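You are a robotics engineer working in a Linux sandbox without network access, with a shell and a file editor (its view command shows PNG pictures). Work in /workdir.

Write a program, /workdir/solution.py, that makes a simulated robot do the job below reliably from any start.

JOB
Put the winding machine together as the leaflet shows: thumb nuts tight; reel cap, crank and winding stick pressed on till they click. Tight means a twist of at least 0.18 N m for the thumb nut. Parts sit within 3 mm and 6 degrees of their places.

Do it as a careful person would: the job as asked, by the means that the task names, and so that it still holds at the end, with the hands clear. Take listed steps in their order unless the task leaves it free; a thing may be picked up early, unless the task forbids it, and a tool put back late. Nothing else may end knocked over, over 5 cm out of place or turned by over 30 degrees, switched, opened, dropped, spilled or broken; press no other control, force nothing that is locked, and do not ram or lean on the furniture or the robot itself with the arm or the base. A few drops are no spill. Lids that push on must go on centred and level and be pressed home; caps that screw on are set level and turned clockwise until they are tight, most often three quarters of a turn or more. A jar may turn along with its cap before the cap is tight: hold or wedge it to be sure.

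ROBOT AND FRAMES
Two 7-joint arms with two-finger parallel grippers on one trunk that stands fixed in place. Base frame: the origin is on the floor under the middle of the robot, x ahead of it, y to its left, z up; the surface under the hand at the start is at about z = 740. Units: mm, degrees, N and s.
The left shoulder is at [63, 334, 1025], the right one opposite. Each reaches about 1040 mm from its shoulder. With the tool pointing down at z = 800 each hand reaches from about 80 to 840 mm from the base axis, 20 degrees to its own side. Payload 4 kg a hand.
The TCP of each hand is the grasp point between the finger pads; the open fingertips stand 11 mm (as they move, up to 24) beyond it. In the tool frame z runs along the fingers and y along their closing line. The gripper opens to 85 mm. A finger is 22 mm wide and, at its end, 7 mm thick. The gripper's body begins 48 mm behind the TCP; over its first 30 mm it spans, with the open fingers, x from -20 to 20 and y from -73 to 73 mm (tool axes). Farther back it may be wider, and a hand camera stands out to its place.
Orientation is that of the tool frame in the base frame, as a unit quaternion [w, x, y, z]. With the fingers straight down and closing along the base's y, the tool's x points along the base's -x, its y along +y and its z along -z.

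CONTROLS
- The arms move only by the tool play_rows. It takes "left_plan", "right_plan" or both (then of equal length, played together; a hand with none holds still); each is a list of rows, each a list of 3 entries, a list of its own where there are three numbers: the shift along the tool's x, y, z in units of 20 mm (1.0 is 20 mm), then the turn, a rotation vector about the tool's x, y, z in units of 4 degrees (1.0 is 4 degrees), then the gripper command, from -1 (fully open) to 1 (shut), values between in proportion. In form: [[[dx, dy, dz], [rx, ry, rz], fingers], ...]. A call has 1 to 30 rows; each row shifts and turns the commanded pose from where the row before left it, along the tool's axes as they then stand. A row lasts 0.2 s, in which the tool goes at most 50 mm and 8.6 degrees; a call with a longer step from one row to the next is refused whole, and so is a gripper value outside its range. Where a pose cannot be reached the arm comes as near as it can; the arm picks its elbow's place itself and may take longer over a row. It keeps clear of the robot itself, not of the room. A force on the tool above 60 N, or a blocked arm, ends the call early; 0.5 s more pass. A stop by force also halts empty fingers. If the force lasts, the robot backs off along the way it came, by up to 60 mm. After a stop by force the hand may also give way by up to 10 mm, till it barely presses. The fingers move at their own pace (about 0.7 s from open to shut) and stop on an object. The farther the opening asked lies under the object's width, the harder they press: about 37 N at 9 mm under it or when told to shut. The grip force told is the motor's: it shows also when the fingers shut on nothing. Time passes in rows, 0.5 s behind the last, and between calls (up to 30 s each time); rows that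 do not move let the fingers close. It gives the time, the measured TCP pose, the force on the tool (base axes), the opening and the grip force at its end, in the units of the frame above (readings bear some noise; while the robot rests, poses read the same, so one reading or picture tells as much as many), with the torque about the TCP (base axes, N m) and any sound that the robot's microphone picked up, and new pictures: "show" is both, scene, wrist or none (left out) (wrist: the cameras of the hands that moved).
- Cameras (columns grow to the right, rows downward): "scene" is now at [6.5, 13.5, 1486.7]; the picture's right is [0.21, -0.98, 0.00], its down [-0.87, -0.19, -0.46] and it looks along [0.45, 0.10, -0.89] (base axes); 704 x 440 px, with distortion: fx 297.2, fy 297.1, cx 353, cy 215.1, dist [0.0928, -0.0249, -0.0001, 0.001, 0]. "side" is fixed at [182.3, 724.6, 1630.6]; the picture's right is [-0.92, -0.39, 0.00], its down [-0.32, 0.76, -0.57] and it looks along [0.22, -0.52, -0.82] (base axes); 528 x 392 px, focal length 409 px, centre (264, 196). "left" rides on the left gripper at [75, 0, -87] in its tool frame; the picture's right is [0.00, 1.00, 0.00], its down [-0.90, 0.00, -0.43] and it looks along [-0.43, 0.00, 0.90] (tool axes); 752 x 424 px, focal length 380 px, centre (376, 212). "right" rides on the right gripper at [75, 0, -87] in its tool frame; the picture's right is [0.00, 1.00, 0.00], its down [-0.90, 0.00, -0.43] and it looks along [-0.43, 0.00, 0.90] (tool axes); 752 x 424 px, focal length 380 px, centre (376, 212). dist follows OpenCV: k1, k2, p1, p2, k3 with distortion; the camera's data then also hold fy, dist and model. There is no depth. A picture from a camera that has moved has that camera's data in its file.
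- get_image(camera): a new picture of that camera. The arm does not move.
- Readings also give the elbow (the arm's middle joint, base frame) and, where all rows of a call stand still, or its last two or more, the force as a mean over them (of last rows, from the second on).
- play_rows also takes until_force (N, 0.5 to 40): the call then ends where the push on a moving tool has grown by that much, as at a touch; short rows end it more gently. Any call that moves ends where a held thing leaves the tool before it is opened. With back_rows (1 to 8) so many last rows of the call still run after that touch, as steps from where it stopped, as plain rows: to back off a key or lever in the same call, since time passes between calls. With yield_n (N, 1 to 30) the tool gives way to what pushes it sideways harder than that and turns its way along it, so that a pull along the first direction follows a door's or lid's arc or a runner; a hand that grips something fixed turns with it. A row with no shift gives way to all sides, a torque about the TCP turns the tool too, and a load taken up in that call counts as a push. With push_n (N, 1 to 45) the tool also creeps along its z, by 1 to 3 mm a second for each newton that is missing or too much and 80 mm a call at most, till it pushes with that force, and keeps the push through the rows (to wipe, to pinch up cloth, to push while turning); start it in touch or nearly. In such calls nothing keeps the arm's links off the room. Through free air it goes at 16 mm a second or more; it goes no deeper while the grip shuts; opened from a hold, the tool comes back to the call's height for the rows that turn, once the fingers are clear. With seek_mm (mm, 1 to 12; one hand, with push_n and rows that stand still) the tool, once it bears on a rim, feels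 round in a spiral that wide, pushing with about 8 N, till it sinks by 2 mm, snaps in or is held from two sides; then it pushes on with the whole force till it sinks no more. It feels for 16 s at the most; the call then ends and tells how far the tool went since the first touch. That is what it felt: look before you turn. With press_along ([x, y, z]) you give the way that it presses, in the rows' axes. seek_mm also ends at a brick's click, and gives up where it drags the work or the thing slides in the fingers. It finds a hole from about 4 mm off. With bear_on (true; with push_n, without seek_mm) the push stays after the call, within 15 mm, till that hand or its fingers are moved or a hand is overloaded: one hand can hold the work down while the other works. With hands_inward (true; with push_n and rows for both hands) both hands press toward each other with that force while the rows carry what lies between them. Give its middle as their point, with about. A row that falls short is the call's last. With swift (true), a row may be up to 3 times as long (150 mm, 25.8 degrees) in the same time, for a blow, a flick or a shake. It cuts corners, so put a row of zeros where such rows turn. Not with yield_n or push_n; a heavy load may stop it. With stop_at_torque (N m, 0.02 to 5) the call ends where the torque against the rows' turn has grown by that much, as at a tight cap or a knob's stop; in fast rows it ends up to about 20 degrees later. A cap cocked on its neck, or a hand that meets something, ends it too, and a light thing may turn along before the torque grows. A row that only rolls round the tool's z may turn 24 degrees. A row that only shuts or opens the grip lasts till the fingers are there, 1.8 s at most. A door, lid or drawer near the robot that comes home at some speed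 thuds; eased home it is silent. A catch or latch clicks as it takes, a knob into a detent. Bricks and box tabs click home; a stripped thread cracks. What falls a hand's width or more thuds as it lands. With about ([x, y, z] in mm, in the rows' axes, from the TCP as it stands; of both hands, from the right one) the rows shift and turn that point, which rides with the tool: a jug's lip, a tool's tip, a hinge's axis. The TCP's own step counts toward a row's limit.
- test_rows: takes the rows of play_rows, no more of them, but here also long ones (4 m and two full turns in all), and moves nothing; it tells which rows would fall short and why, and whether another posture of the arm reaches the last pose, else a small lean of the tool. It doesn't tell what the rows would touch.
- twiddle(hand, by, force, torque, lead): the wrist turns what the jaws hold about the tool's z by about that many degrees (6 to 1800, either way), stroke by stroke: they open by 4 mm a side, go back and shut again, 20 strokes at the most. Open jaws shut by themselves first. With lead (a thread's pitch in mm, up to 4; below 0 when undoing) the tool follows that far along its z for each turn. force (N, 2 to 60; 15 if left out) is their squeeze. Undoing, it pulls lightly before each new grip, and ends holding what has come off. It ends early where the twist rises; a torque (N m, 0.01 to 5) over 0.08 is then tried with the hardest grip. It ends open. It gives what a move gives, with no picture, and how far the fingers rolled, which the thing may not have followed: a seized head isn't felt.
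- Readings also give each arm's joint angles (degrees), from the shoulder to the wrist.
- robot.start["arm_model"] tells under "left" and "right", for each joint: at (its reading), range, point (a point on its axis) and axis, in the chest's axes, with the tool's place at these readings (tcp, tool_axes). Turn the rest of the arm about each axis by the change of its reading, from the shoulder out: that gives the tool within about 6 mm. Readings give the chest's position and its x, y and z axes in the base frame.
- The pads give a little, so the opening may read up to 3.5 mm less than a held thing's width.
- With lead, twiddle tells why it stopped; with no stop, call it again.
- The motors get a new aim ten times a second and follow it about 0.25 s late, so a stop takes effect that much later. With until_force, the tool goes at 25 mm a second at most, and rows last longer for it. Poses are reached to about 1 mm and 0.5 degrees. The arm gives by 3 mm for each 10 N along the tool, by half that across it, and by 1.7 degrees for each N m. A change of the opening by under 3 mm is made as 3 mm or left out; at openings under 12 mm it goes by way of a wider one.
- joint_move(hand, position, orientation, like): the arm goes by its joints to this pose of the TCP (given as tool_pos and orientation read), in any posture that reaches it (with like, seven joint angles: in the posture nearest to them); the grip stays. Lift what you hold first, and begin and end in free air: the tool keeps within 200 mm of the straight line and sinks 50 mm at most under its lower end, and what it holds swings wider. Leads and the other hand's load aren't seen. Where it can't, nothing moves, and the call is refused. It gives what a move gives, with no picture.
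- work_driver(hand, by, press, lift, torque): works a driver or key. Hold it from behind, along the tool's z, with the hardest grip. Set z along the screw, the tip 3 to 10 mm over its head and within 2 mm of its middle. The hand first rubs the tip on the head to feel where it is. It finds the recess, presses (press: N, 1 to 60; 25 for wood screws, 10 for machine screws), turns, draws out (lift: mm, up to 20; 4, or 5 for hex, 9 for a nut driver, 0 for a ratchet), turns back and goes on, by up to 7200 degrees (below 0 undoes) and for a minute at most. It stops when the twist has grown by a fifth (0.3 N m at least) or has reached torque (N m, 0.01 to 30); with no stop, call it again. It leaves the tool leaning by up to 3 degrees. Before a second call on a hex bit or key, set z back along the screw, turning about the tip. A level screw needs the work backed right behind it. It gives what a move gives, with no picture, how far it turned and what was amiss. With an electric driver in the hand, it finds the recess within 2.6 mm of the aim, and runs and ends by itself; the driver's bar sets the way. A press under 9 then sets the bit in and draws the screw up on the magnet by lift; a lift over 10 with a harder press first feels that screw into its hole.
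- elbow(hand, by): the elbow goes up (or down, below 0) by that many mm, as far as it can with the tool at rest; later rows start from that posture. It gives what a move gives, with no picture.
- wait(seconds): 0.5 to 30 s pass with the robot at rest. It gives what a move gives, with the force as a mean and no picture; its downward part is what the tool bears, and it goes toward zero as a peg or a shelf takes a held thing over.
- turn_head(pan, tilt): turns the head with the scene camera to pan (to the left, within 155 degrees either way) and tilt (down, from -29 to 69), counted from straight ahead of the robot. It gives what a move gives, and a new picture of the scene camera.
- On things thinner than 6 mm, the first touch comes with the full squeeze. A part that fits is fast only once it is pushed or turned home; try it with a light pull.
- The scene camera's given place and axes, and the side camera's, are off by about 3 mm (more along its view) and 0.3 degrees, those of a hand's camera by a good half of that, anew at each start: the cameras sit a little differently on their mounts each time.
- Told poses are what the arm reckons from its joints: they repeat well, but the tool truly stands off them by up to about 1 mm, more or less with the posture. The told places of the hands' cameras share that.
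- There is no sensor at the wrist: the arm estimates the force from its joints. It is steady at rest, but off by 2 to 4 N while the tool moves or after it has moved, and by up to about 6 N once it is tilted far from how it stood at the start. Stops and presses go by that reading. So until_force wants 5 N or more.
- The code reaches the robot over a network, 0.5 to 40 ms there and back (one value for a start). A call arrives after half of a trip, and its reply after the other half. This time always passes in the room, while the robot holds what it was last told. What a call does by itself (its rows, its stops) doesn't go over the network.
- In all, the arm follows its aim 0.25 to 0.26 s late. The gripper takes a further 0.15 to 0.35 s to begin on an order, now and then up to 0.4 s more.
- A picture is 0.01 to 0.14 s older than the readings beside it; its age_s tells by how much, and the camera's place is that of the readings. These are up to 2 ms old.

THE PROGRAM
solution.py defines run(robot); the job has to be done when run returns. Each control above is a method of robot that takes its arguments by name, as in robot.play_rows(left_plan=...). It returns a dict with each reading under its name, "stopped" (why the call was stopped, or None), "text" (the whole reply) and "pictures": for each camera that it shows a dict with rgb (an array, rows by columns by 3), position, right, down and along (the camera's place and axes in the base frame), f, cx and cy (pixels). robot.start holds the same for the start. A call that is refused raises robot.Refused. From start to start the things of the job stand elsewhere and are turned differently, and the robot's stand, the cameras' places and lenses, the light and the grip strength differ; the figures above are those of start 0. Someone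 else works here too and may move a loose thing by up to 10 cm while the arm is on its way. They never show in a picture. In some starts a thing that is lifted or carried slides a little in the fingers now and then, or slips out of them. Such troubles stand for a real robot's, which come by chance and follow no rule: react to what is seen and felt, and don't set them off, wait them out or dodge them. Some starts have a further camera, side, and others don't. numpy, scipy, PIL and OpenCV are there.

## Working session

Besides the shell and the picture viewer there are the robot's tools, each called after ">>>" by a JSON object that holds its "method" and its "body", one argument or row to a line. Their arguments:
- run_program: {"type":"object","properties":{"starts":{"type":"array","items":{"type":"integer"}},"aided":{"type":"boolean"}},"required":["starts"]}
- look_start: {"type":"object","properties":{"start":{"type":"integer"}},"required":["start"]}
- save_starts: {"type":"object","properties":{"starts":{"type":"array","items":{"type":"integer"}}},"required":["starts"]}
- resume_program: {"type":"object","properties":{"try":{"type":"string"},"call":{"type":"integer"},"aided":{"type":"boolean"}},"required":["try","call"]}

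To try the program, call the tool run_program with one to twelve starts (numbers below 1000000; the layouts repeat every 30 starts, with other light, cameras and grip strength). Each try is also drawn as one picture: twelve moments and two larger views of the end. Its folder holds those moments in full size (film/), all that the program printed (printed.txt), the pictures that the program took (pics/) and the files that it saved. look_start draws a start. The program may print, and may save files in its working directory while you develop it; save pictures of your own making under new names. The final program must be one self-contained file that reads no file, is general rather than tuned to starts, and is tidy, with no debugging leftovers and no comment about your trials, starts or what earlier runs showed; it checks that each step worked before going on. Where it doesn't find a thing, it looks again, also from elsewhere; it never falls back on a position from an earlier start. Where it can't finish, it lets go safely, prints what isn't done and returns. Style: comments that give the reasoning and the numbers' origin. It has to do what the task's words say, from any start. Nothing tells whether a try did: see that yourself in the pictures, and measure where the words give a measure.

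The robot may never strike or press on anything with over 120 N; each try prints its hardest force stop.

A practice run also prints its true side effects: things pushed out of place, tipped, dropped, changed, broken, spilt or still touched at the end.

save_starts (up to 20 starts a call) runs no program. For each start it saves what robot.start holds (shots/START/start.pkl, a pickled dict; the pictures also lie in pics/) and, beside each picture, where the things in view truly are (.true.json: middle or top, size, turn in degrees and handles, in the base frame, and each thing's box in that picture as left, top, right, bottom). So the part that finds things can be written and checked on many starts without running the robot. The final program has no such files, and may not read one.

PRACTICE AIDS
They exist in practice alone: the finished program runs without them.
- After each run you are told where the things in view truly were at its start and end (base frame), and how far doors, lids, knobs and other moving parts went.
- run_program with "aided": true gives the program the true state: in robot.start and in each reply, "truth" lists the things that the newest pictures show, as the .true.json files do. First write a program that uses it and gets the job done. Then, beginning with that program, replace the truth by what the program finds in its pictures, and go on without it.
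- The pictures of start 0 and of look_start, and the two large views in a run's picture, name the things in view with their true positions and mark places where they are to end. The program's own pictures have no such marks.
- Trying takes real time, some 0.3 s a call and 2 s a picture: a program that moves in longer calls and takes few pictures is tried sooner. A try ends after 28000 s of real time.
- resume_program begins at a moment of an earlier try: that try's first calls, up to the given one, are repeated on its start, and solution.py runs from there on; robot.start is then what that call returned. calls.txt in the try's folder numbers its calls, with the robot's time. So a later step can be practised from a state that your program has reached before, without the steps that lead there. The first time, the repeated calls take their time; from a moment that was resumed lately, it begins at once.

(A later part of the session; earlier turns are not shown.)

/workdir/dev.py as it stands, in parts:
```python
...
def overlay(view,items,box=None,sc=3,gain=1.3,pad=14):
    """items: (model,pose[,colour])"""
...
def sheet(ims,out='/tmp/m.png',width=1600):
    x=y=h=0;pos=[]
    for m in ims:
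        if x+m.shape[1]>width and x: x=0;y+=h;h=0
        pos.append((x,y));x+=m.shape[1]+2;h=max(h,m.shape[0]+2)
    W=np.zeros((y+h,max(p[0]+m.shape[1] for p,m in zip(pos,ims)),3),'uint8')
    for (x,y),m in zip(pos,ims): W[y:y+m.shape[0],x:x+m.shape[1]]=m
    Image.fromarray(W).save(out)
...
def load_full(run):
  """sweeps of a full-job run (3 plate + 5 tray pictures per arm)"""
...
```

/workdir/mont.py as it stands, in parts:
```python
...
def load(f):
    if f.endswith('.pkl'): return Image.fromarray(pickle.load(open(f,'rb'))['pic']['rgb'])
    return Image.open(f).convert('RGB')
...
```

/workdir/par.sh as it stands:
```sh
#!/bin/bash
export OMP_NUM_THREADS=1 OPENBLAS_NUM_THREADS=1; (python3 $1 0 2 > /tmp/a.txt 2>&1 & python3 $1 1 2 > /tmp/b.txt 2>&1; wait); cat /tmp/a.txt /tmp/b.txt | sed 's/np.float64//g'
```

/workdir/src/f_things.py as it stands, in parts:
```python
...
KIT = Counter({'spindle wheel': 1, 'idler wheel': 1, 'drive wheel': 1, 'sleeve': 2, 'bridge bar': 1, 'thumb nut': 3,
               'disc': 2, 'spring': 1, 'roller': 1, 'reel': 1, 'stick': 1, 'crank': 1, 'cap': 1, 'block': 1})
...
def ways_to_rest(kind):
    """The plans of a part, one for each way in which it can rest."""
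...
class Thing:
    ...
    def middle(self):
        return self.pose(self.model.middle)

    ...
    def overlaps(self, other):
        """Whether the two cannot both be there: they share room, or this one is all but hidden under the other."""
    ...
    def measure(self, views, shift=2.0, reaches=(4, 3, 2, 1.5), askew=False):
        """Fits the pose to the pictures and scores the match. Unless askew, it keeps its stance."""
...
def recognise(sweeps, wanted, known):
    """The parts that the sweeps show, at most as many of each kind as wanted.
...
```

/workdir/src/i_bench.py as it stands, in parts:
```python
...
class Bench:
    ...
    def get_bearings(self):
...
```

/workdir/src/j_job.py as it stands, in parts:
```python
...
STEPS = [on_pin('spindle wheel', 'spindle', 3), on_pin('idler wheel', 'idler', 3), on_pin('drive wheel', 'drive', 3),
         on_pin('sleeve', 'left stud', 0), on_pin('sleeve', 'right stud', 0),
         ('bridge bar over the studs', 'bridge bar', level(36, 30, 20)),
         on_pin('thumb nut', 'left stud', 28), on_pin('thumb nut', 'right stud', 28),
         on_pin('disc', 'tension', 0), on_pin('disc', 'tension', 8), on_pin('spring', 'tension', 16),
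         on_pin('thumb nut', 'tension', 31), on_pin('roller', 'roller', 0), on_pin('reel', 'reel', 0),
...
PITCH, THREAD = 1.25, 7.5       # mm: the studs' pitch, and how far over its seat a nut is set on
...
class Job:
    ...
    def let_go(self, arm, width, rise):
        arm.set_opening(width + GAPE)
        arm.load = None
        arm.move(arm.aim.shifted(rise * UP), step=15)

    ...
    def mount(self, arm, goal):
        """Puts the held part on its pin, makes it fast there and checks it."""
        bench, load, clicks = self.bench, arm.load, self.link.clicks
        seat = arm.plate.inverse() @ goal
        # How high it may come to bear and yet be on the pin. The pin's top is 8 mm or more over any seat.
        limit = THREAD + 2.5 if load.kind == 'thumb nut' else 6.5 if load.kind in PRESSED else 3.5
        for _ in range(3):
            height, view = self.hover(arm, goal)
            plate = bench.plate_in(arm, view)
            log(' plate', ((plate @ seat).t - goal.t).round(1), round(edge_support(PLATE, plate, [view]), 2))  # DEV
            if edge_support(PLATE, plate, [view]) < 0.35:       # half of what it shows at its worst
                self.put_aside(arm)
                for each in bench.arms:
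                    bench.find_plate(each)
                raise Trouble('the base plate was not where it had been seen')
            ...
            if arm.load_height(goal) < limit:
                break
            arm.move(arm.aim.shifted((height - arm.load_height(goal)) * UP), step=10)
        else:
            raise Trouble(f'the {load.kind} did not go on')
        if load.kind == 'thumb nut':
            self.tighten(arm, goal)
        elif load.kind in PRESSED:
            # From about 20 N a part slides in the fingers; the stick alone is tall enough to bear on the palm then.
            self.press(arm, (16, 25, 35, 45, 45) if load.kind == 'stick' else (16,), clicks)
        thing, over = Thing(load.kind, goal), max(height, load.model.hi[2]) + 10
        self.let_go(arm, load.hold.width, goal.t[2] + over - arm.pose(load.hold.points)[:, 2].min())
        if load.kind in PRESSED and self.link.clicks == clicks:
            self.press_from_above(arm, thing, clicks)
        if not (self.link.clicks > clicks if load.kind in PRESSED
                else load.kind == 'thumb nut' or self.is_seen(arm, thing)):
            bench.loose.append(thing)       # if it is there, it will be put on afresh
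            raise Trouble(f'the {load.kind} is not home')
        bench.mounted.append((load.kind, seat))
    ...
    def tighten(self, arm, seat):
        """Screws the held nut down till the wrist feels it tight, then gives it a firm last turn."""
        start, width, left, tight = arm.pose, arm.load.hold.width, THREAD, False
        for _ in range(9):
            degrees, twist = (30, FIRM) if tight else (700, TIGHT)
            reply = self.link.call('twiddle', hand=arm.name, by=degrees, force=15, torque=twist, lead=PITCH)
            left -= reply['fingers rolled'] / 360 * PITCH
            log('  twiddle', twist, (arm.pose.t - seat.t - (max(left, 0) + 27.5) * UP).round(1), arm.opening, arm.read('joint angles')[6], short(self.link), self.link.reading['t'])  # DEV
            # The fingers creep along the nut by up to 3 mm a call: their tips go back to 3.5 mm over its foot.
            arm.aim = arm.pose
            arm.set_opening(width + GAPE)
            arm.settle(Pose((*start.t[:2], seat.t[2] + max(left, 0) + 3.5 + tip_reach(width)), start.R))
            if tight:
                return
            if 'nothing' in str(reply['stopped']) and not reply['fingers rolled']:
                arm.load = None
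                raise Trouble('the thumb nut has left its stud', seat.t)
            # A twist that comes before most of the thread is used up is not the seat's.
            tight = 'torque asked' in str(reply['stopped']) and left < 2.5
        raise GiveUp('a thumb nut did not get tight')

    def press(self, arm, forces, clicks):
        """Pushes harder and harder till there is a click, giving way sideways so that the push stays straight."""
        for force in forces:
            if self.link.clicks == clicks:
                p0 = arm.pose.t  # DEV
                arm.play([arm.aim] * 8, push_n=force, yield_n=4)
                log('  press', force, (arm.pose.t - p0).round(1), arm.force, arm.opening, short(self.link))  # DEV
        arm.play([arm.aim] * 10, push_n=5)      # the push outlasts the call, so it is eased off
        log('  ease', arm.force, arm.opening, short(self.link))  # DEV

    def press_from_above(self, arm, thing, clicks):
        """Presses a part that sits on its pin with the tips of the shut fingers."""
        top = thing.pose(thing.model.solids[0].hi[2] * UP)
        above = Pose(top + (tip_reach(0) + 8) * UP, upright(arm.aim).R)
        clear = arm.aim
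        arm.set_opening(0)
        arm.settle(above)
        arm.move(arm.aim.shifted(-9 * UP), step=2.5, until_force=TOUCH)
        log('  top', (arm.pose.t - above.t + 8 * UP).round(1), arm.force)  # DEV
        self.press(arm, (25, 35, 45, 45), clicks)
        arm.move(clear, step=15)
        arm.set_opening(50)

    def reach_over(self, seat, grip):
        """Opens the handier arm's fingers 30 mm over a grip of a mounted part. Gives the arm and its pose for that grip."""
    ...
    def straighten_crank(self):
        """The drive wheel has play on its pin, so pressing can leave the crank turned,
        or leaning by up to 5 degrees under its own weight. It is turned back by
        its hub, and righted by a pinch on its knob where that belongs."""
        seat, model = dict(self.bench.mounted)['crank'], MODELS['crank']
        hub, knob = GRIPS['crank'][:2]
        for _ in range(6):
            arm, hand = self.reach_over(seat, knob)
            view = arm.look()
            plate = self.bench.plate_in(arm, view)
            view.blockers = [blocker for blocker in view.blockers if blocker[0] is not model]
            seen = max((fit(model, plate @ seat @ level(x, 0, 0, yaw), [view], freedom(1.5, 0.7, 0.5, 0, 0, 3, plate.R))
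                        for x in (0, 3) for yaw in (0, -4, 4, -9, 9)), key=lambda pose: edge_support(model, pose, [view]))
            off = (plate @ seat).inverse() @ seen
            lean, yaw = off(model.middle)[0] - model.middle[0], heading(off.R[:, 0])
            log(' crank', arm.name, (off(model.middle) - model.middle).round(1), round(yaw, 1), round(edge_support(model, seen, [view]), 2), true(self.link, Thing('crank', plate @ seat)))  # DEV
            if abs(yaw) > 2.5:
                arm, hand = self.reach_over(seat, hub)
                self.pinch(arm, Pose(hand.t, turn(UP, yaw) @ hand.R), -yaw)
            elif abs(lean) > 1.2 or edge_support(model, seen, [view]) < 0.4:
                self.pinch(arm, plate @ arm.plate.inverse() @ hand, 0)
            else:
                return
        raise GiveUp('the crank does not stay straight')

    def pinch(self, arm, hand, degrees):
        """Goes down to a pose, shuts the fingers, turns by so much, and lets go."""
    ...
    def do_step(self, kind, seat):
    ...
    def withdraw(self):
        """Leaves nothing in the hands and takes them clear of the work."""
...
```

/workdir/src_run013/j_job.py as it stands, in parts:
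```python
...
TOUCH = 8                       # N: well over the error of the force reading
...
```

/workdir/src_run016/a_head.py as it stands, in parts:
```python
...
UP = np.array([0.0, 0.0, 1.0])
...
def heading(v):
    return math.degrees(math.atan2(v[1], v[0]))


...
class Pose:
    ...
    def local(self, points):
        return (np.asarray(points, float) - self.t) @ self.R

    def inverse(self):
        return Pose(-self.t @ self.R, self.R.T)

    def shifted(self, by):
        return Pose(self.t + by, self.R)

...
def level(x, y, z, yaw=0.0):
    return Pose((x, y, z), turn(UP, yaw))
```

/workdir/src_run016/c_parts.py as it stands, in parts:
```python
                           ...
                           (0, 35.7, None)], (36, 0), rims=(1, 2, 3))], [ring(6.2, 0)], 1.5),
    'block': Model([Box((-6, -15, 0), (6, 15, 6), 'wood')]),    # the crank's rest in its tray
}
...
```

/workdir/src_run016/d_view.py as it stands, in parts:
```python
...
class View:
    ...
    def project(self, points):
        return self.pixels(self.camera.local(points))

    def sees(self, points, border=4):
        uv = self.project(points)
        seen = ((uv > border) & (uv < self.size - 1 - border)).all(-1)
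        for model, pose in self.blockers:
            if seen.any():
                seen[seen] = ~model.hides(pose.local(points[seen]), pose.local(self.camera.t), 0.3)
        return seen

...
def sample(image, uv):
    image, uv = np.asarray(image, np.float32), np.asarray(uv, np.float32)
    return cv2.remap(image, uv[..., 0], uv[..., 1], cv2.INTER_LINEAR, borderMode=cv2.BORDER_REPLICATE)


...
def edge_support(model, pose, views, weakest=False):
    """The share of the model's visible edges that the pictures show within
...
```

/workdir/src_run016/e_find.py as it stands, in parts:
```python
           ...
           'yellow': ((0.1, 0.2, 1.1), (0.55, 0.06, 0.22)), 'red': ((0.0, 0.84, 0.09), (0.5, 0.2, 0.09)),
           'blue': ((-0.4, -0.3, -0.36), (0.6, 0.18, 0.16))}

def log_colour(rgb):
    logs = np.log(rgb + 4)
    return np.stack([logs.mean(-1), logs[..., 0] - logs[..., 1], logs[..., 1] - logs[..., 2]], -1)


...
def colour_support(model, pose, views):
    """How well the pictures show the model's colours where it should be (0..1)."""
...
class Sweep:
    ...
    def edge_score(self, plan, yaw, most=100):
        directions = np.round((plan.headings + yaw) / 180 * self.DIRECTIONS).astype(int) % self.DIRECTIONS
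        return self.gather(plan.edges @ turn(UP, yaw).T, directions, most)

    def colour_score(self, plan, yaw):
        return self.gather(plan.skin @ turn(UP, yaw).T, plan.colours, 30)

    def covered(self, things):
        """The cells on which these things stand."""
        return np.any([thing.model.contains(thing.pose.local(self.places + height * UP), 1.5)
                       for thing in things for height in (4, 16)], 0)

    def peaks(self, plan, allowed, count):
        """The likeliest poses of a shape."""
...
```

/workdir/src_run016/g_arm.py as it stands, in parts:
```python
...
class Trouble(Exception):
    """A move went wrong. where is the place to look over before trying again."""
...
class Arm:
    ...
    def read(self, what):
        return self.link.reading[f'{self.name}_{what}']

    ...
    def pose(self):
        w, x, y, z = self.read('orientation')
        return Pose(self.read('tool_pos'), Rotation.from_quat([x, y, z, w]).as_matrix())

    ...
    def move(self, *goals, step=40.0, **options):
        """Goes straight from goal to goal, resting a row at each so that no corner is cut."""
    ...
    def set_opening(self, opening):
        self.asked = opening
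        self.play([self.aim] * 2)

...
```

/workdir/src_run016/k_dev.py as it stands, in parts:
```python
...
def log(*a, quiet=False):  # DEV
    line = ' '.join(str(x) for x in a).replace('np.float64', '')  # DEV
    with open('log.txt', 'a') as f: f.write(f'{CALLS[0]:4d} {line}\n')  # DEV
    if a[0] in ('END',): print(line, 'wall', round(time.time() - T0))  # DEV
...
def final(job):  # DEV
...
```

```bash
cd /workdir && grep -h -E "^ *[0-9]+  grip " runs/01[36]_*/log.txt | python3 -c "
import sys,re,numpy as np
A=[];B=[]
for l in sys.stdin:
    V=[np.array([float(x) for x in s.split()]) for s in re.findall(r'\[([-\d. ]+)\]',l)]
    A.append(V[0]);B.append(V[1])
A=np.array(A);B=np.array(B);print(len(A),np.sort(A[:,2])[-8:],np.sort(np.abs(B[:,2]))[-8:])"
cat > t_blk2.py <<'EOF'
from dev import *
ims=[]
for run in ['runs/016_start167','runs/016_start148','runs/016_start192']:
    sweeps,known,plate=load_full(run)
    ch=recognise(sweeps,KIT,known); found=recognise.found
    cr=[c for c in ch if c.kind=='crank'][0]; sw=sweeps[int(cr.middle[1]<plate.t[1])]
    tray=known[2*int(cr.middle[1]<plate.t[1])].pose
    print(run,len(ch),'crank',tray.local(cr.middle).round(1),round(cr.tilt),round(cr.score,2))
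    B=sorted([f for f in found if f.kind=='block'],key=lambda f:-f.score)[:3]
    for b in B: print('   ',tray.local(b.middle).round(1),round(b.score,2),b in ch,b.overlaps(cr))
    # brute force near the crank
    best=[]
    for x in (28,31,34,37,40):
      for y in range(-95,-74,4):
        t=Thing('block',tray@level(x,y,0)).measure(sw.views); best.append(t)
    t=max(best,key=lambda t:t.score); print('  brute',tray.local(t.middle).round(1),round(heading((tray.R.T@t.pose.R)[:,0])),round(t.score,2),round(edge_support(t.model,t.pose,sw.views),2),round(colour_support(t.model,t.pose,sw.views),2),t.overlaps(cr))
    V2=[v for v in sw.views if v.sees(t.pose(t.model.skin)).mean()>.5][:4]
    ims+=[overlay(v,[(t.model,t.pose)],sc=3,pad=45) for v in V2]
sheet(ims)
EOF
OMP_NUM_THREADS=1 python3 t_blk2.py 2>&1 | sed 's/np.float64//g'
```

```text
465 [ 3.4  3.5  3.5  3.6  3.7  4.   4.3 18.9] [0.7 0.8 0.8 0.8 0.8 0.8 0.9 0.9]
runs/016_start167 17 crank [  66.4 -109.6    8.8] 101 0.52
    [-440.4    3.5   -4.6] 0.19 False False
    [-440.     4.    -2.3] 0.13 False False
    [-439.6   27.9   -2.2] 0.13 False False
  brute [ 36.1 -90.1   2.9] 0 0.46 0.83 0.34 False
runs/016_start148 17 crank [ 43.4 -81.    8.9] 91 0.49
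    [109.7 154.4  -2.1] 0.12 False False
    [-141.5   54.9   -2.1] 0.12 False False
    [-479.3   65.1   -2.1] 0.11 False False
  brute [ 36.4 -90.1   2.4] 1 0.4 0.66 0.29 False
runs/016_start192 18 crank [  68.6 -106.6    8.8] 99 0.53
    [ 38.  -92.6  -0.7] 0.55 True False
    [ 36.5 -90.5   1.7] 0.42 False False
    [ 18.2 155.   -2. ] 0.1 False False
  brute [ 36.7 -90.8   1.4] 0 0.45 0.69 0.39 False
```

View /tmp/m.png

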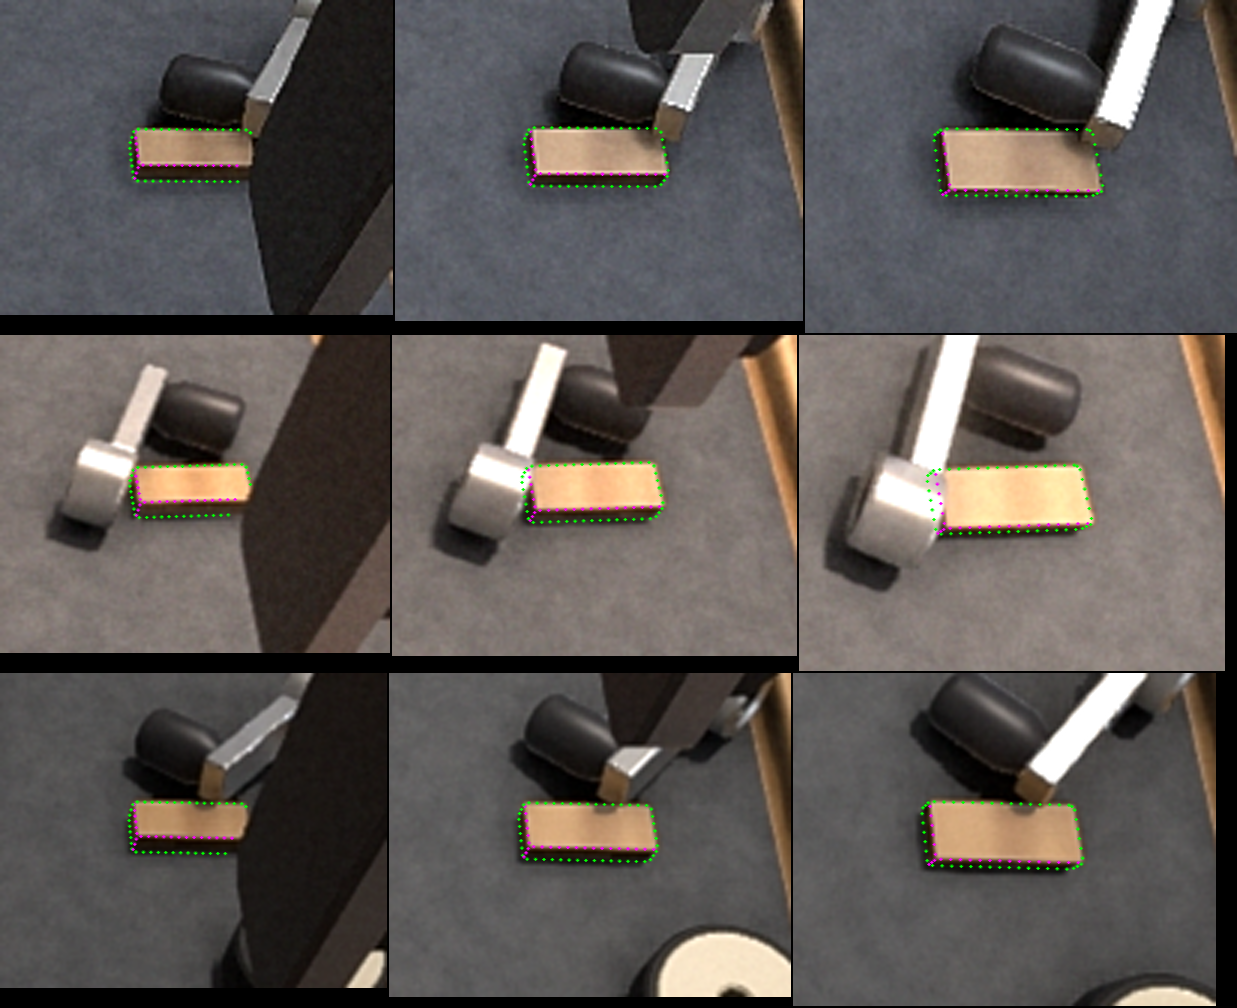

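```bash
cd /workdir && cat > t_blk3.py <<'EOF'
from dev import *
R=sorted(glob.glob('runs/016_*'))
for run in R[int(sys.argv[1])::int(sys.argv[2])]:
    sweeps,known,plate=load_full(run); sw=sweeps[1]; tray=known[2].pose
    t=max([Thing('block',tray@level(x,y,0)).measure(sw.views) for x in (33,37) for y in range(-95,-74,4)],key=lambda t:t.score)
    top=t.pose([(x,y,6) for x in (-3,0,3) for y in range(-10,11,4)])
    c=np.vstack([log_colour(sample(v.rgb,v.project(top)[None])[0])[v.sees(top)]-v.grey for v in sw.views])
    plan=ways_to_rest('block')[0]; yaw=heading(t.pose.R[:,0])%180; y=plan.yaws[np.abs(plan.yaws-yaw).argmin()]
    near=np.linalg.norm((sw.places-t.pose.t)[...,:2],axis=-1)<4
    e=sw.edge_score(plan,y);cs=sw.colour_score(plan,y)
    P=list(sw.peaks(plan,~sw.covered(known),30)); rank=[i for i,p in enumerate(P) if np.linalg.norm((p.t-t.pose.t)[:2])<6]
    print(run[-3:],round(t.score,2),tray.local(t.pose.t).round(1),np.median(c,0).round(2),'edge',e[near].max().round(2),'col',cs[near].max().round(2),'rank',rank)
EOF
./par.sh t_blk3.py
```

```text
143 0.16 [ 37.2 -87.7   0.1] [-0.19  0.06  0.09] edge 0.04 col 0.16 rank []
145 0.32 [ 36.2 -90.2  -0.3] [-0.29  0.15  0.15] edge 0.16 col 0.23 rank []
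147 0.37 [ 36.6 -90.2  -0.8] [-0.39  0.15  0.16] edge 0.17 col 0.26 rank []
149 0.4 [ 36.7 -90.7  -0.9] [0.59 0.2  0.28] edge 0.57 col 0.44 rank [0]
153 0.47 [ 36.  -89.9   0.1] [0.48 0.23 0.29] edge 0.44 col 0.48 rank [0]
169 0.43 [ 36.2 -91.1  -0.3] [0.57 0.2  0.29] edge 0.58 col 0.52 rank [0]
144 0.28 [ 36.3 -90.6  -0.6] [-0.34  0.13  0.14] edge 0.12 col 0.2 rank []
146 0.38 [ 36.2 -90.6  -0.6] [0.59 0.21 0.29] edge 0.56 col 0.5 rank [0]
148 0.4 [ 36.4 -90.1  -0.6] [0.54 0.19 0.26] edge 0.48 col 0.34 rank [18]
150 0.53 [ 36.3 -90.1  -0.2] [0.57 0.22 0.32] edge 0.54 col 0.57 rank [0]
167 0.46 [ 36.1 -90.1  -0.1] [0.52 0.21 0.26] edge 0.48 col 0.45 rank [11]
192 0.45 [ 36.7 -90.8  -1.6] [0.59 0.22 0.29] edge 0.52 col 0.52 rank [0]
```

```bash
cd /workdir && python3 - <<'EOF'
def sub(f, a, b):
    s=open(f).read(); assert s.count(a)==1,(f,a,s.count(a)); open(f,'w').write(s.replace(a,b))
sub('src/c_parts.py',"(6, 15, 6), 'wood')","(6, 15, 6), 'beige')")
sub('src/e_find.py',"'blue': ((-0.4, -0.3, -0.36), (0.6, 0.18, 0.16))}","'blue': ((-0.4, -0.3, -0.36), (0.6, 0.18, 0.16)), 'beige': ((0.55, 0.21, 0.28), (0.35, 0.05, 0.06))}")
EOF
sed -i "s/sorted(glob.glob('runs\/016_\*'))/sorted(glob.glob('runs\/01[36]_*'))/" t_blk3.py; ./par.sh t_blk3.py
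```

```text
129 0.58 [ 36.1 -90.2  -0.3] [0.55 0.22 0.31] edge 0.43 col 0.83 rank [0]
134 0.52 [ 36.1 -90.2  -0.2] [0.63 0.21 0.3 ] edge 0.61 col 0.91 rank [0]
137 0.58 [ 36.2 -89.9  -0.3] [0.53 0.2  0.28] edge 0.55 col 0.83 rank [0]
139 0.56 [ 36.2 -89.9   0.2] [0.55 0.23 0.31] edge 0.58 col 0.87 rank [0]
141 0.53 [ 36.4 -90.1  -0.7] [0.58 0.2  0.27] edge 0.46 col 0.9 rank [0]
162 0.41 [ 35.8 -91.3  -0.4] [0.55 0.2  0.27] edge 0.53 col 0.83 rank [0]
143 0.15 [ 31.1 -85.    0. ] [-0.1   0.03  0.07] edge 0.1 col 0.07 rank []
145 0.32 [ 36.2 -90.2  -0.3] [-0.29  0.15  0.15] edge 0.16 col 0.25 rank []
147 0.36 [ 36.6 -90.2  -0.8] [-0.39  0.15  0.16] edge 0.17 col 0.28 rank []
149 0.47 [ 36.7 -90.7  -0.9] [0.59 0.2  0.28] edge 0.57 col 0.88 rank [0]
153 0.51 [ 36.  -89.9   0.1] [0.48 0.23 0.29] edge 0.44 col 0.76 rank [0]
169 0.48 [ 36.2 -91.1  -0.3] [0.57 0.2  0.29] edge 0.58 col 0.94 rank [0]
130 0.63 [ 36.1 -90.   -0.6] [0.56 0.21 0.26] edge 0.59 col 0.86 rank [0]
135 0.46 [ 36.2 -90.    0.1] [0.59 0.2  0.28] edge 0.53 col 0.88 rank [0]
138 0.5 [ 35.9 -90.1  -0. ] [0.59 0.22 0.31] edge 0.57 col 0.85 rank [0]
140 0.54 [ 36.2 -90.3  -0.6] [0.62 0.21 0.29] edge 0.55 col 0.91 rank [0]
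142 0.52 [ 36.2 -91.9  -0.1] [0.55 0.21 0.28] edge 0.51 col 0.83 rank [0]
163 0.29 [ 36.2 -89.9  -0.1] [-0.45  0.16  0.17] edge 0.09 col 0.19 rank []
144 0.3 [ 36.3 -90.6  -0.6] [-0.34  0.13  0.14] edge 0.12 col 0.2 rank []
146 0.42 [ 36.2 -90.6  -0.6] [0.59 0.21 0.29] edge 0.56 col 0.88 rank [0]
148 0.48 [ 36.4 -90.1  -0.6] [0.54 0.19 0.26] edge 0.48 col 0.7 rank [0]
150 0.55 [ 36.3 -90.1  -0.2] [0.57 0.22 0.32] edge 0.54 col 0.88 rank [0]
167 0.52 [ 36.1 -90.1  -0.1] [0.52 0.21 0.26] edge 0.48 col 0.82 rank [0]
192 0.51 [ 36.7 -90.8  -1.6] [0.59 0.22 0.29] edge 0.52 col 0.78 rank [0]
```

```bash
cd /workdir && for d in runs/01[36]_*; do awk -v d=${d: -3} '$2==">"{k=$3} $2=="top"{print d,k,$0}' $d/log.txt | cut -c1-80; done; grep -h -A3 "  top" runs/016_*/log.txt | grep press | cut -c1-90 | head -20; grep -h "FINAL spindle" runs/01[36]_*/log.txt | cut -c12- | awk '{print $NF}' | tr '\n' ' '
```

```text
129 cap  434   top [0.5 0.1 1.1] [-1.8 -0.9  3.4]
129 crank  513   top [ 0.1 -0.   0.1] [-0.8 -0.6  1.5]
130 cap  412   top [-0.  -0.4  0.9] [ 0.1 -0.5  4. ]
134 cap  433   top [ 0.6 -0.1  1.2] [-1.1 -0.9  2.9]
134 crank  505   top [0.5 0.6 0.4] [-0.7  1.9  2.4]
137 crank  546   top [0.5 0.6 0.2] [-0.1 -0.1  2. ]
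138 cap  469   top [0.4 0.2 1. ] [-0.3  0.   3.5]
138 crank  553   top [ 0.6 -0.3  0.2] [-1.6 -0.9  1.1]
139 cap  502   top [-0.1 -0.3  0.8] [1.4 0.1 4.9]
139 crank  556   top [0.2 0.1 0. ] [-1.  -0.5  4.2]
140 crank  490   top [0.  0.3 0.2] [-0.9  0.8  1.4]
141 cap  416   top [ 0.4 -0.9  1.1] [-1.3  0.7  3.9]
141 crank  495   top [ 0.1  0.4 -0.6] [ 1.3  0.8 -0.3]
142 cap  405   top [ 0.8 -0.2  1. ] [-2.8 -0.8  4.2]
142 crank  474   top [0.  0.5 0.3] [ 0.5 -1.8  0.6]
162 crank  622   top [-0.2  0.1  0.3] [3.5 0.  1.8]
143 crank  561   top [-0.1 -0.   1.5] [-0.9  0.5  6.7]
144 cap  441   top [0.1 0.6 2.1] [-0.6 -2.   1.1]
144 crank  475   top [-0.2  0.2  1.9] [-1.7  0.2  4.2]
145 crank  460   top [0.6 0.5 1.5] [-0.8  4.3  4.9]
145 stick  496   top [ 0.2  0.2 -1.7] [-0.5  1.1  0.9]
146 crank  575   top [0.5 1.3 2.1] [-2.3  0.6  4.9]
147 crank  472   top [0.1 0.3 1.6] [-1.2 -0.9  2.6]
148 cap  463   top [ 0.5 -0.8  0.7] [0.1 0.  3.2]
148 crank  543   top [0.7 0.1 1.3] [-0.4  1.4  4.1]
149 cap  451   top [ 0.1 -0.2  1.4] [-0.8 -0.7  4.8]
149 crank  528   top [ 0.9 -0.8  2.3] [-0.8  0.5  5.1]
150 cap  468   top [ 0.  -0.1  1.7] [-1.5  2.   8. ]
153 cap  545   top [-0.1 -0.4  1.9] [-3.2 -1.7  4.7]
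167 cap  503   top [-0.2  0.6  0.3] [-0.7  2.5  3.9]
169 cap  452   top [-0.4  0.   1. ] [-0.7  0.7  6. ]
169 crank  534   top [ 0.2 -0.5  1.3] [-0.4 -0.6  6.1]
192 cap  495   top [ 0.3 -0.2  1. ] [ 0.7  0.4 -0.6]
192 crank  581   top [ 0.5 -0.2  1.4] [ 2.6 -0.2 -0.6]
 562   press 25 [ 0.5 -0.4 -1.3] [-4.5 -1.5 23.8] 0.0 heard: snap
 442   press 25 [ 0.4  0.  -1.3] [-2.9  0.  24.9] 0.0 heard: snap
 476   press 25 [ 0.3 -0.1 -1.4] [-5.  -2.4 24.5] 0.0 heard: snap
 461   press 25 [ 1.1  1.8 -1.6] [-4.1  1.  25.1] 0.0 heard: snap
 497   press 25 [  2.6   0.7 -30.5] [-3.6  0.2 16.8] 0.0 
 498   press 35 [  1.7  -1.7 -14.9] [-0.7 -3.3 33.3] 0.0 
 499   press 45 [ 0.1 -0.7 -0.5] [-0.9 -3.  44.4] 0.0 
 576   press 25 [ 0.   0.4 -1.8] [-3.4 -0.5 23.8] 0.0 heard: snap
 473   press 25 [ 0.4  0.9 -1.5] [-4.5 -3.1 24.7] 0.0 heard: snap
 464   press 25 [-0.2 -0.1 -1.5] [-2.3  3.  24.2] 0.0 heard: snap
 544   press 25 [-0.1 -0.5 -1.7] [-3.3  4.1 23.8] 0.0 heard: snap
 452   press 25 [ 0.1 -0.2 -1.5] [-4.5  0.9 23.9] 0.0 heard: snap
 529   press 25 [ 0.4 -1.1 -0.5] [-2.3  1.3 26. ] 0.0 
 530   press 35 [-1.2  1.  -1.5] [-3.3  1.  33.8] 0.0 heard: snap
 469   press 25 [-0.2  0.2 -1.4] [-4.6  3.4 24.8] 0.0 heard: snap
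 546   press 25 [ 0.   0.6 -1.2] [-3.2 -0.2 23.3] 0.0 heard: snap
 504   press 25 [-0.2 -0.2 -1.4] [-3.9  4.6 25.1] 0.0 heard: snap
 453   press 25 [-0.2 -0.1 -0.4] [-3.   2.4 23.5] 0.0 
 454   press 35 [-0.3  0.3 -1.2] [-3.1  2.5 33.8] 0.0 heard: snap
 535   press 25 [ 0.2  0.7 -0.5] [-3.6 -1.9 24.9] 0.0 
0 0 5 0 0 0 0 0 0 0 0 0 
```

```bash
cd /workdir && python3 - <<'EOF'
def sub(f, a, b):
    s=open(f).read(); assert s.count(a)==1,(f,a,s.count(a)); open(f,'w').write(s.replace(a,b))
J='src/j_job.py'
sub(J,'''        # How high it may come to bear and yet be on the pin. The pin's top is 8 mm or more over any seat.
        limit = THREAD + 2.5 if''','''        # How high it may come to bear and yet be on the pin. The pin's top is 8 mm or
        # more over any seat, and a nut can catch on its chamfer 2 mm short of the thread.
        limit = THREAD + 1.2 if''')
sub(J,'''            # From about 20 N a part slides in the fingers; the stick alone is tall enough to bear on the palm then.
            self.press(arm, (16, 25, 35, 45, 45) if load.kind == 'stick' else (16,), clicks)
''','''            # No harder, as from about 20 N a part slides in the fingers. Giving way sideways centres it.
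            self.press(arm, (16,), clicks, yield_n=4)
''')
sub(J,'''    def press(self, arm, forces, clicks):
        """Pushes harder and harder till there is a click, giving way sideways so that the push stays straight."""''','''    def press(self, arm, forces, clicks, **options):
        """Pushes harder and harder till there is a click."""''')
sub(J,"push_n=force, yield_n=4)","push_n=force, **options)")
sub(J,'''        arm.move(arm.aim.shifted(-9 * UP), step=2.5, until_force=TOUCH)
        log('  top', (arm.pose.t - above.t + 8 * UP).round(1), arm.force)  # DEV
        self.press(arm, (25, 35, 45, 45), clicks)
''','''        felt = arm.move(arm.aim.shifted(-13 * UP), step=2.5, until_force=TOUCH)
        log('  top', (arm.pose.t - above.t + 8 * UP).round(1), arm.force, bool(felt))  # DEV
        if felt:
            self.press(arm, (25, 35, 45, 45), clicks)
''')
sub(J,'''            left -= reply['fingers rolled'] / 360 * PITCH
''','''            left -= reply['fingers rolled'] / 360 * PITCH
            empty = arm.opening < width     # on a nut, it ends with the fingers wider than that
''')
sub(J,'''            if tight:
                return
            if 'nothing' in str(reply['stopped']) and not reply['fingers rolled']:
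                arm.load = None
                raise Trouble('the thumb nut has left its stud', seat.t)
            # A twist that comes before most of the thread is used up is not the seat's.
            tight = 'torque asked' in str(reply['stopped']) and left < 2.5
''','''            if empty:
                arm.set_opening(0)
                if arm.opening < width - 5:
                    self.let_go(arm, width, 30)
                    raise Trouble('the thumb nut has left its stud', seat.t)
            elif tight:
                return
            # A twist that comes before most of the thread is used up is not the seat's.
            tight = not empty and 'torque asked' in str(reply['stopped']) and left < 2.5
''')
sub(J,'''        for _ in range(6):
            arm, hand = self.reach_over(seat, knob)''','''        past = 0.0      # how far beyond its place the knob is drawn, since the arm and the rubber tyres give
        for attempt in range(8):
            arm, hand = self.reach_over(seat, knob)''')
sub(J,'''            elif abs(lean) > 1.2 or edge_support(model, seen, [view]) < 0.4:
                self.pinch(arm, plate @ arm.plate.inverse() @ hand, 0)
''','''            elif abs(lean) > (1.2 if attempt < 5 else 2.6) or edge_support(model, seen, [view]) < 0.4:
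                self.pinch(arm, (plate @ arm.plate.inverse() @ hand).shifted(past * plate.R[:, 0]), 0)
                past = np.clip(past - 0.6 * lean, -3, 3)
''')
EOF
grep -h " crank \(left\|right\) \[" runs/016_*/log.txt | cut -c1-100; cat x4.py | head -20; cat build.sh
```

```text
 591  crank right [ 2.1 -0.2  0.1] 0.4 0.65 TRUE  crank [-0.  -2.6  0.4] tilt=3 yaw=-90.0
 602  crank right [-0.7  0.2  0.9] -0.5 0.77 TRUE  crank [-0.1 -0.4  0.5] yaw=-90.0
 506  crank right [3.  0.8 0.2] 1.5 0.66 TRUE  crank [ 0.8 -4.5  0.1] tilt=3 yaw=-90.0
 517  crank right [-0.4  0.6  0.9] 0.2 0.78 TRUE  crank [ 0.9 -1.3  0.3] yaw=-90.0
 610  crank right [1.9 1.3 0.9] 1.9 0.59 TRUE  crank [ 0.6 -1.8  0.3] tilt=2 yaw=-89.0
 621  crank right [2.  1.3 0.8] 2.1 0.57 TRUE  crank [ 0.4 -1.6  0.3] tilt=3 yaw=-89.0
 632  crank right [-0.2  1.1  0.7] 1.4 0.73 TRUE  crank [0.4 0.4 0.2] yaw=-89.0
 502  crank right [2.5 0.5 0.1] 1.2 0.72 TRUE  crank [-0.9 -1.5  0.4] tilt=2 yaw=-90.0
 513  crank right [2.1 0.4 0. ] 0.8 0.73 TRUE  crank [-0.9 -1.5  0.4] tilt=2 yaw=-90.0
 524  crank right [2.  0.2 0. ] 0.8 0.75 TRUE  crank [-1.2 -1.5  0.4] tilt=2 yaw=-90.0
 535  crank right [1.6 0.9 1.2] 0.7 0.74 TRUE  crank [-0.8 -1.3  0.4] tilt=2 yaw=-90.0
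 546  crank right [2.4 0.4 0.3] 1.1 0.72 TRUE  crank [-0.9 -1.4  0.4] tilt=2 yaw=-90.0
 557  crank right [2.3 0.3 0. ] 1.1 0.72 TRUE  crank [-0.7 -1.4  0.5] tilt=2 yaw=-90.0
 574  crank right [1.7 0.4 1.3] 1.0 0.67 TRUE  crank [-0.7 -1.   0.6] tilt=2 yaw=-90.0
 585  crank right [ 1.9 -0.3 -0. ] 1.2 0.69 TRUE  crank [-0.5 -1.1  0.7] tilt=2 yaw=-90.0
 596  crank right [0.1 0.2 0.8] 0.4 0.78 TRUE  crank [-0.9  0.7  0.6] yaw=-90.0
 561  crank right [2.7 1.1 0.8] 3.3 0.53 TRUE  crank [ 2.2 -3.8 -0.5] tilt=4 yaw=-89.0
 574  crank right [ 2.7 -0.2  0.3] -0.1 0.53 TRUE  crank [ 0.3 -4.  -0.5] tilt=4 yaw=-92.0
 585  crank right [-0.2 -0.2  0.8] -2.0 0.74 TRUE  crank [0.2 0.2 0.4] yaw=-92.0
 573  crank right [-0.3  0.6  0.9] 0.6 0.8 TRUE  crank [1.1 0.1 0.5] yaw=-89.0
 654  crank right [ 4.2  0.1 -0.1] 1.9 0.6 TRUE  crank [ 0.3 -6.7 -1. ] tilt=4 yaw=-90.0
 663  crank right [0.5 0.8 0.8] 0.7 0.79 TRUE  crank [ 1.3 -2.5  0.1] yaw=-89.0
 567  crank right [0.8 1.  0.8] 2.2 0.67 TRUE  crank [0.5 0.  0.3] tilt=1 yaw=-88.0
 614  crank right [-0.4 -0.8  0.9] -3.9 0.79 TRUE  crank [-3.8  0.5  0.6] yaw=-94.0
 628  crank right [ 0.8 -0.2  1.1] -0.3 0.76 TRUE  crank [-3.4 -0.6  0.4] tilt=1 yaw=-91.0
def P(job, tag):
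    L = job.link; arm = job.bench.arms[1]
    arm.look()
    out = []
    for t in L.reading['truth']:
        if any(k in t['name'] for k in ('crank', 'drive')):
            out.append(f"{t['name'].split()[0]} {arm.plate.local(t['centre']).round(1)} t{t['tilt']} y{t['yaw']}")
    print(tag, arm.force, arm.opening, ' | '.join(out).replace('  ', ' '))
def run(robot):
    job = Job(robot); bench = job.bench; arm = bench.arms[1]; L = job.link
    arm.mount_error, arm.grey = Pose(MT, MR), np.array(GREY)
    for a in bench.arms: a.plate = Pose(PT, PR)
    bench.mounted = [(k, s) for _, k, s in STEPS[:15]]
    bench.arms[0].aim = bench.arms[0].parking
    arm.asked = 0
    goal = arm.plate @ STEPS[15][2]; thing = Thing('crank', goal)
    job.press(arm, (16,), 0)
    job.let_go(arm, 19, 45)
    job.press_from_above(arm, thing, 0)
    bench.mounted = [(k, s) for _, k, s in STEPS]
#!/bin/bash
# usage: build.sh [extra dev file ...] | build.sh final
cd /workdir
if [ "$1" = final ]; then
  cat src/[a-j]_*.py | grep -v '# DEV$' | python3 -c "
import sys,re
s=sys.stdin.read()
s=re.sub(r'\n{4,}','\n\n\n',s)
s=re.sub(r'\n+(# -{20,} )',r'\n\n\n\1',s)
sys.stdout.write(s.rstrip()+'\n')" > solution.py
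else cat src/[a-z]_*.py "$@" > solution.py; fi
python3 -m py_compile solution.py
```

```bash
cd /workdir && sed -i 's/since the arm and the rubber tyres give/since the arm gives/' src/j_job.py && cat > x5.py <<'EOF'

_press = Job.press
def press(self, arm, forces, clicks, **o):
    if forces == (16,) and arm.load.kind == 'stick': forces = (10,)
    return _press(self, arm, forces, clicks, **o)
Job.press = press
def run(robot):
    job, done = Job(robot), 0
    try:
        job.bench.get_bearings()
        for i in (0, 2, 3, 4, 5, 13, 14, 15, 16):
            job.do_step(*STEPS[i][1:]); done += 1
        job.straighten_crank()
    except (GiveUp, Trouble, robot.Refused) as reason:
        print('Stopped', reason)
    job.withdraw()
    final(job)
    log('END', done, job.link.reading['t'])
EOF
./build.sh x5.py
```

```text
(no output)
```

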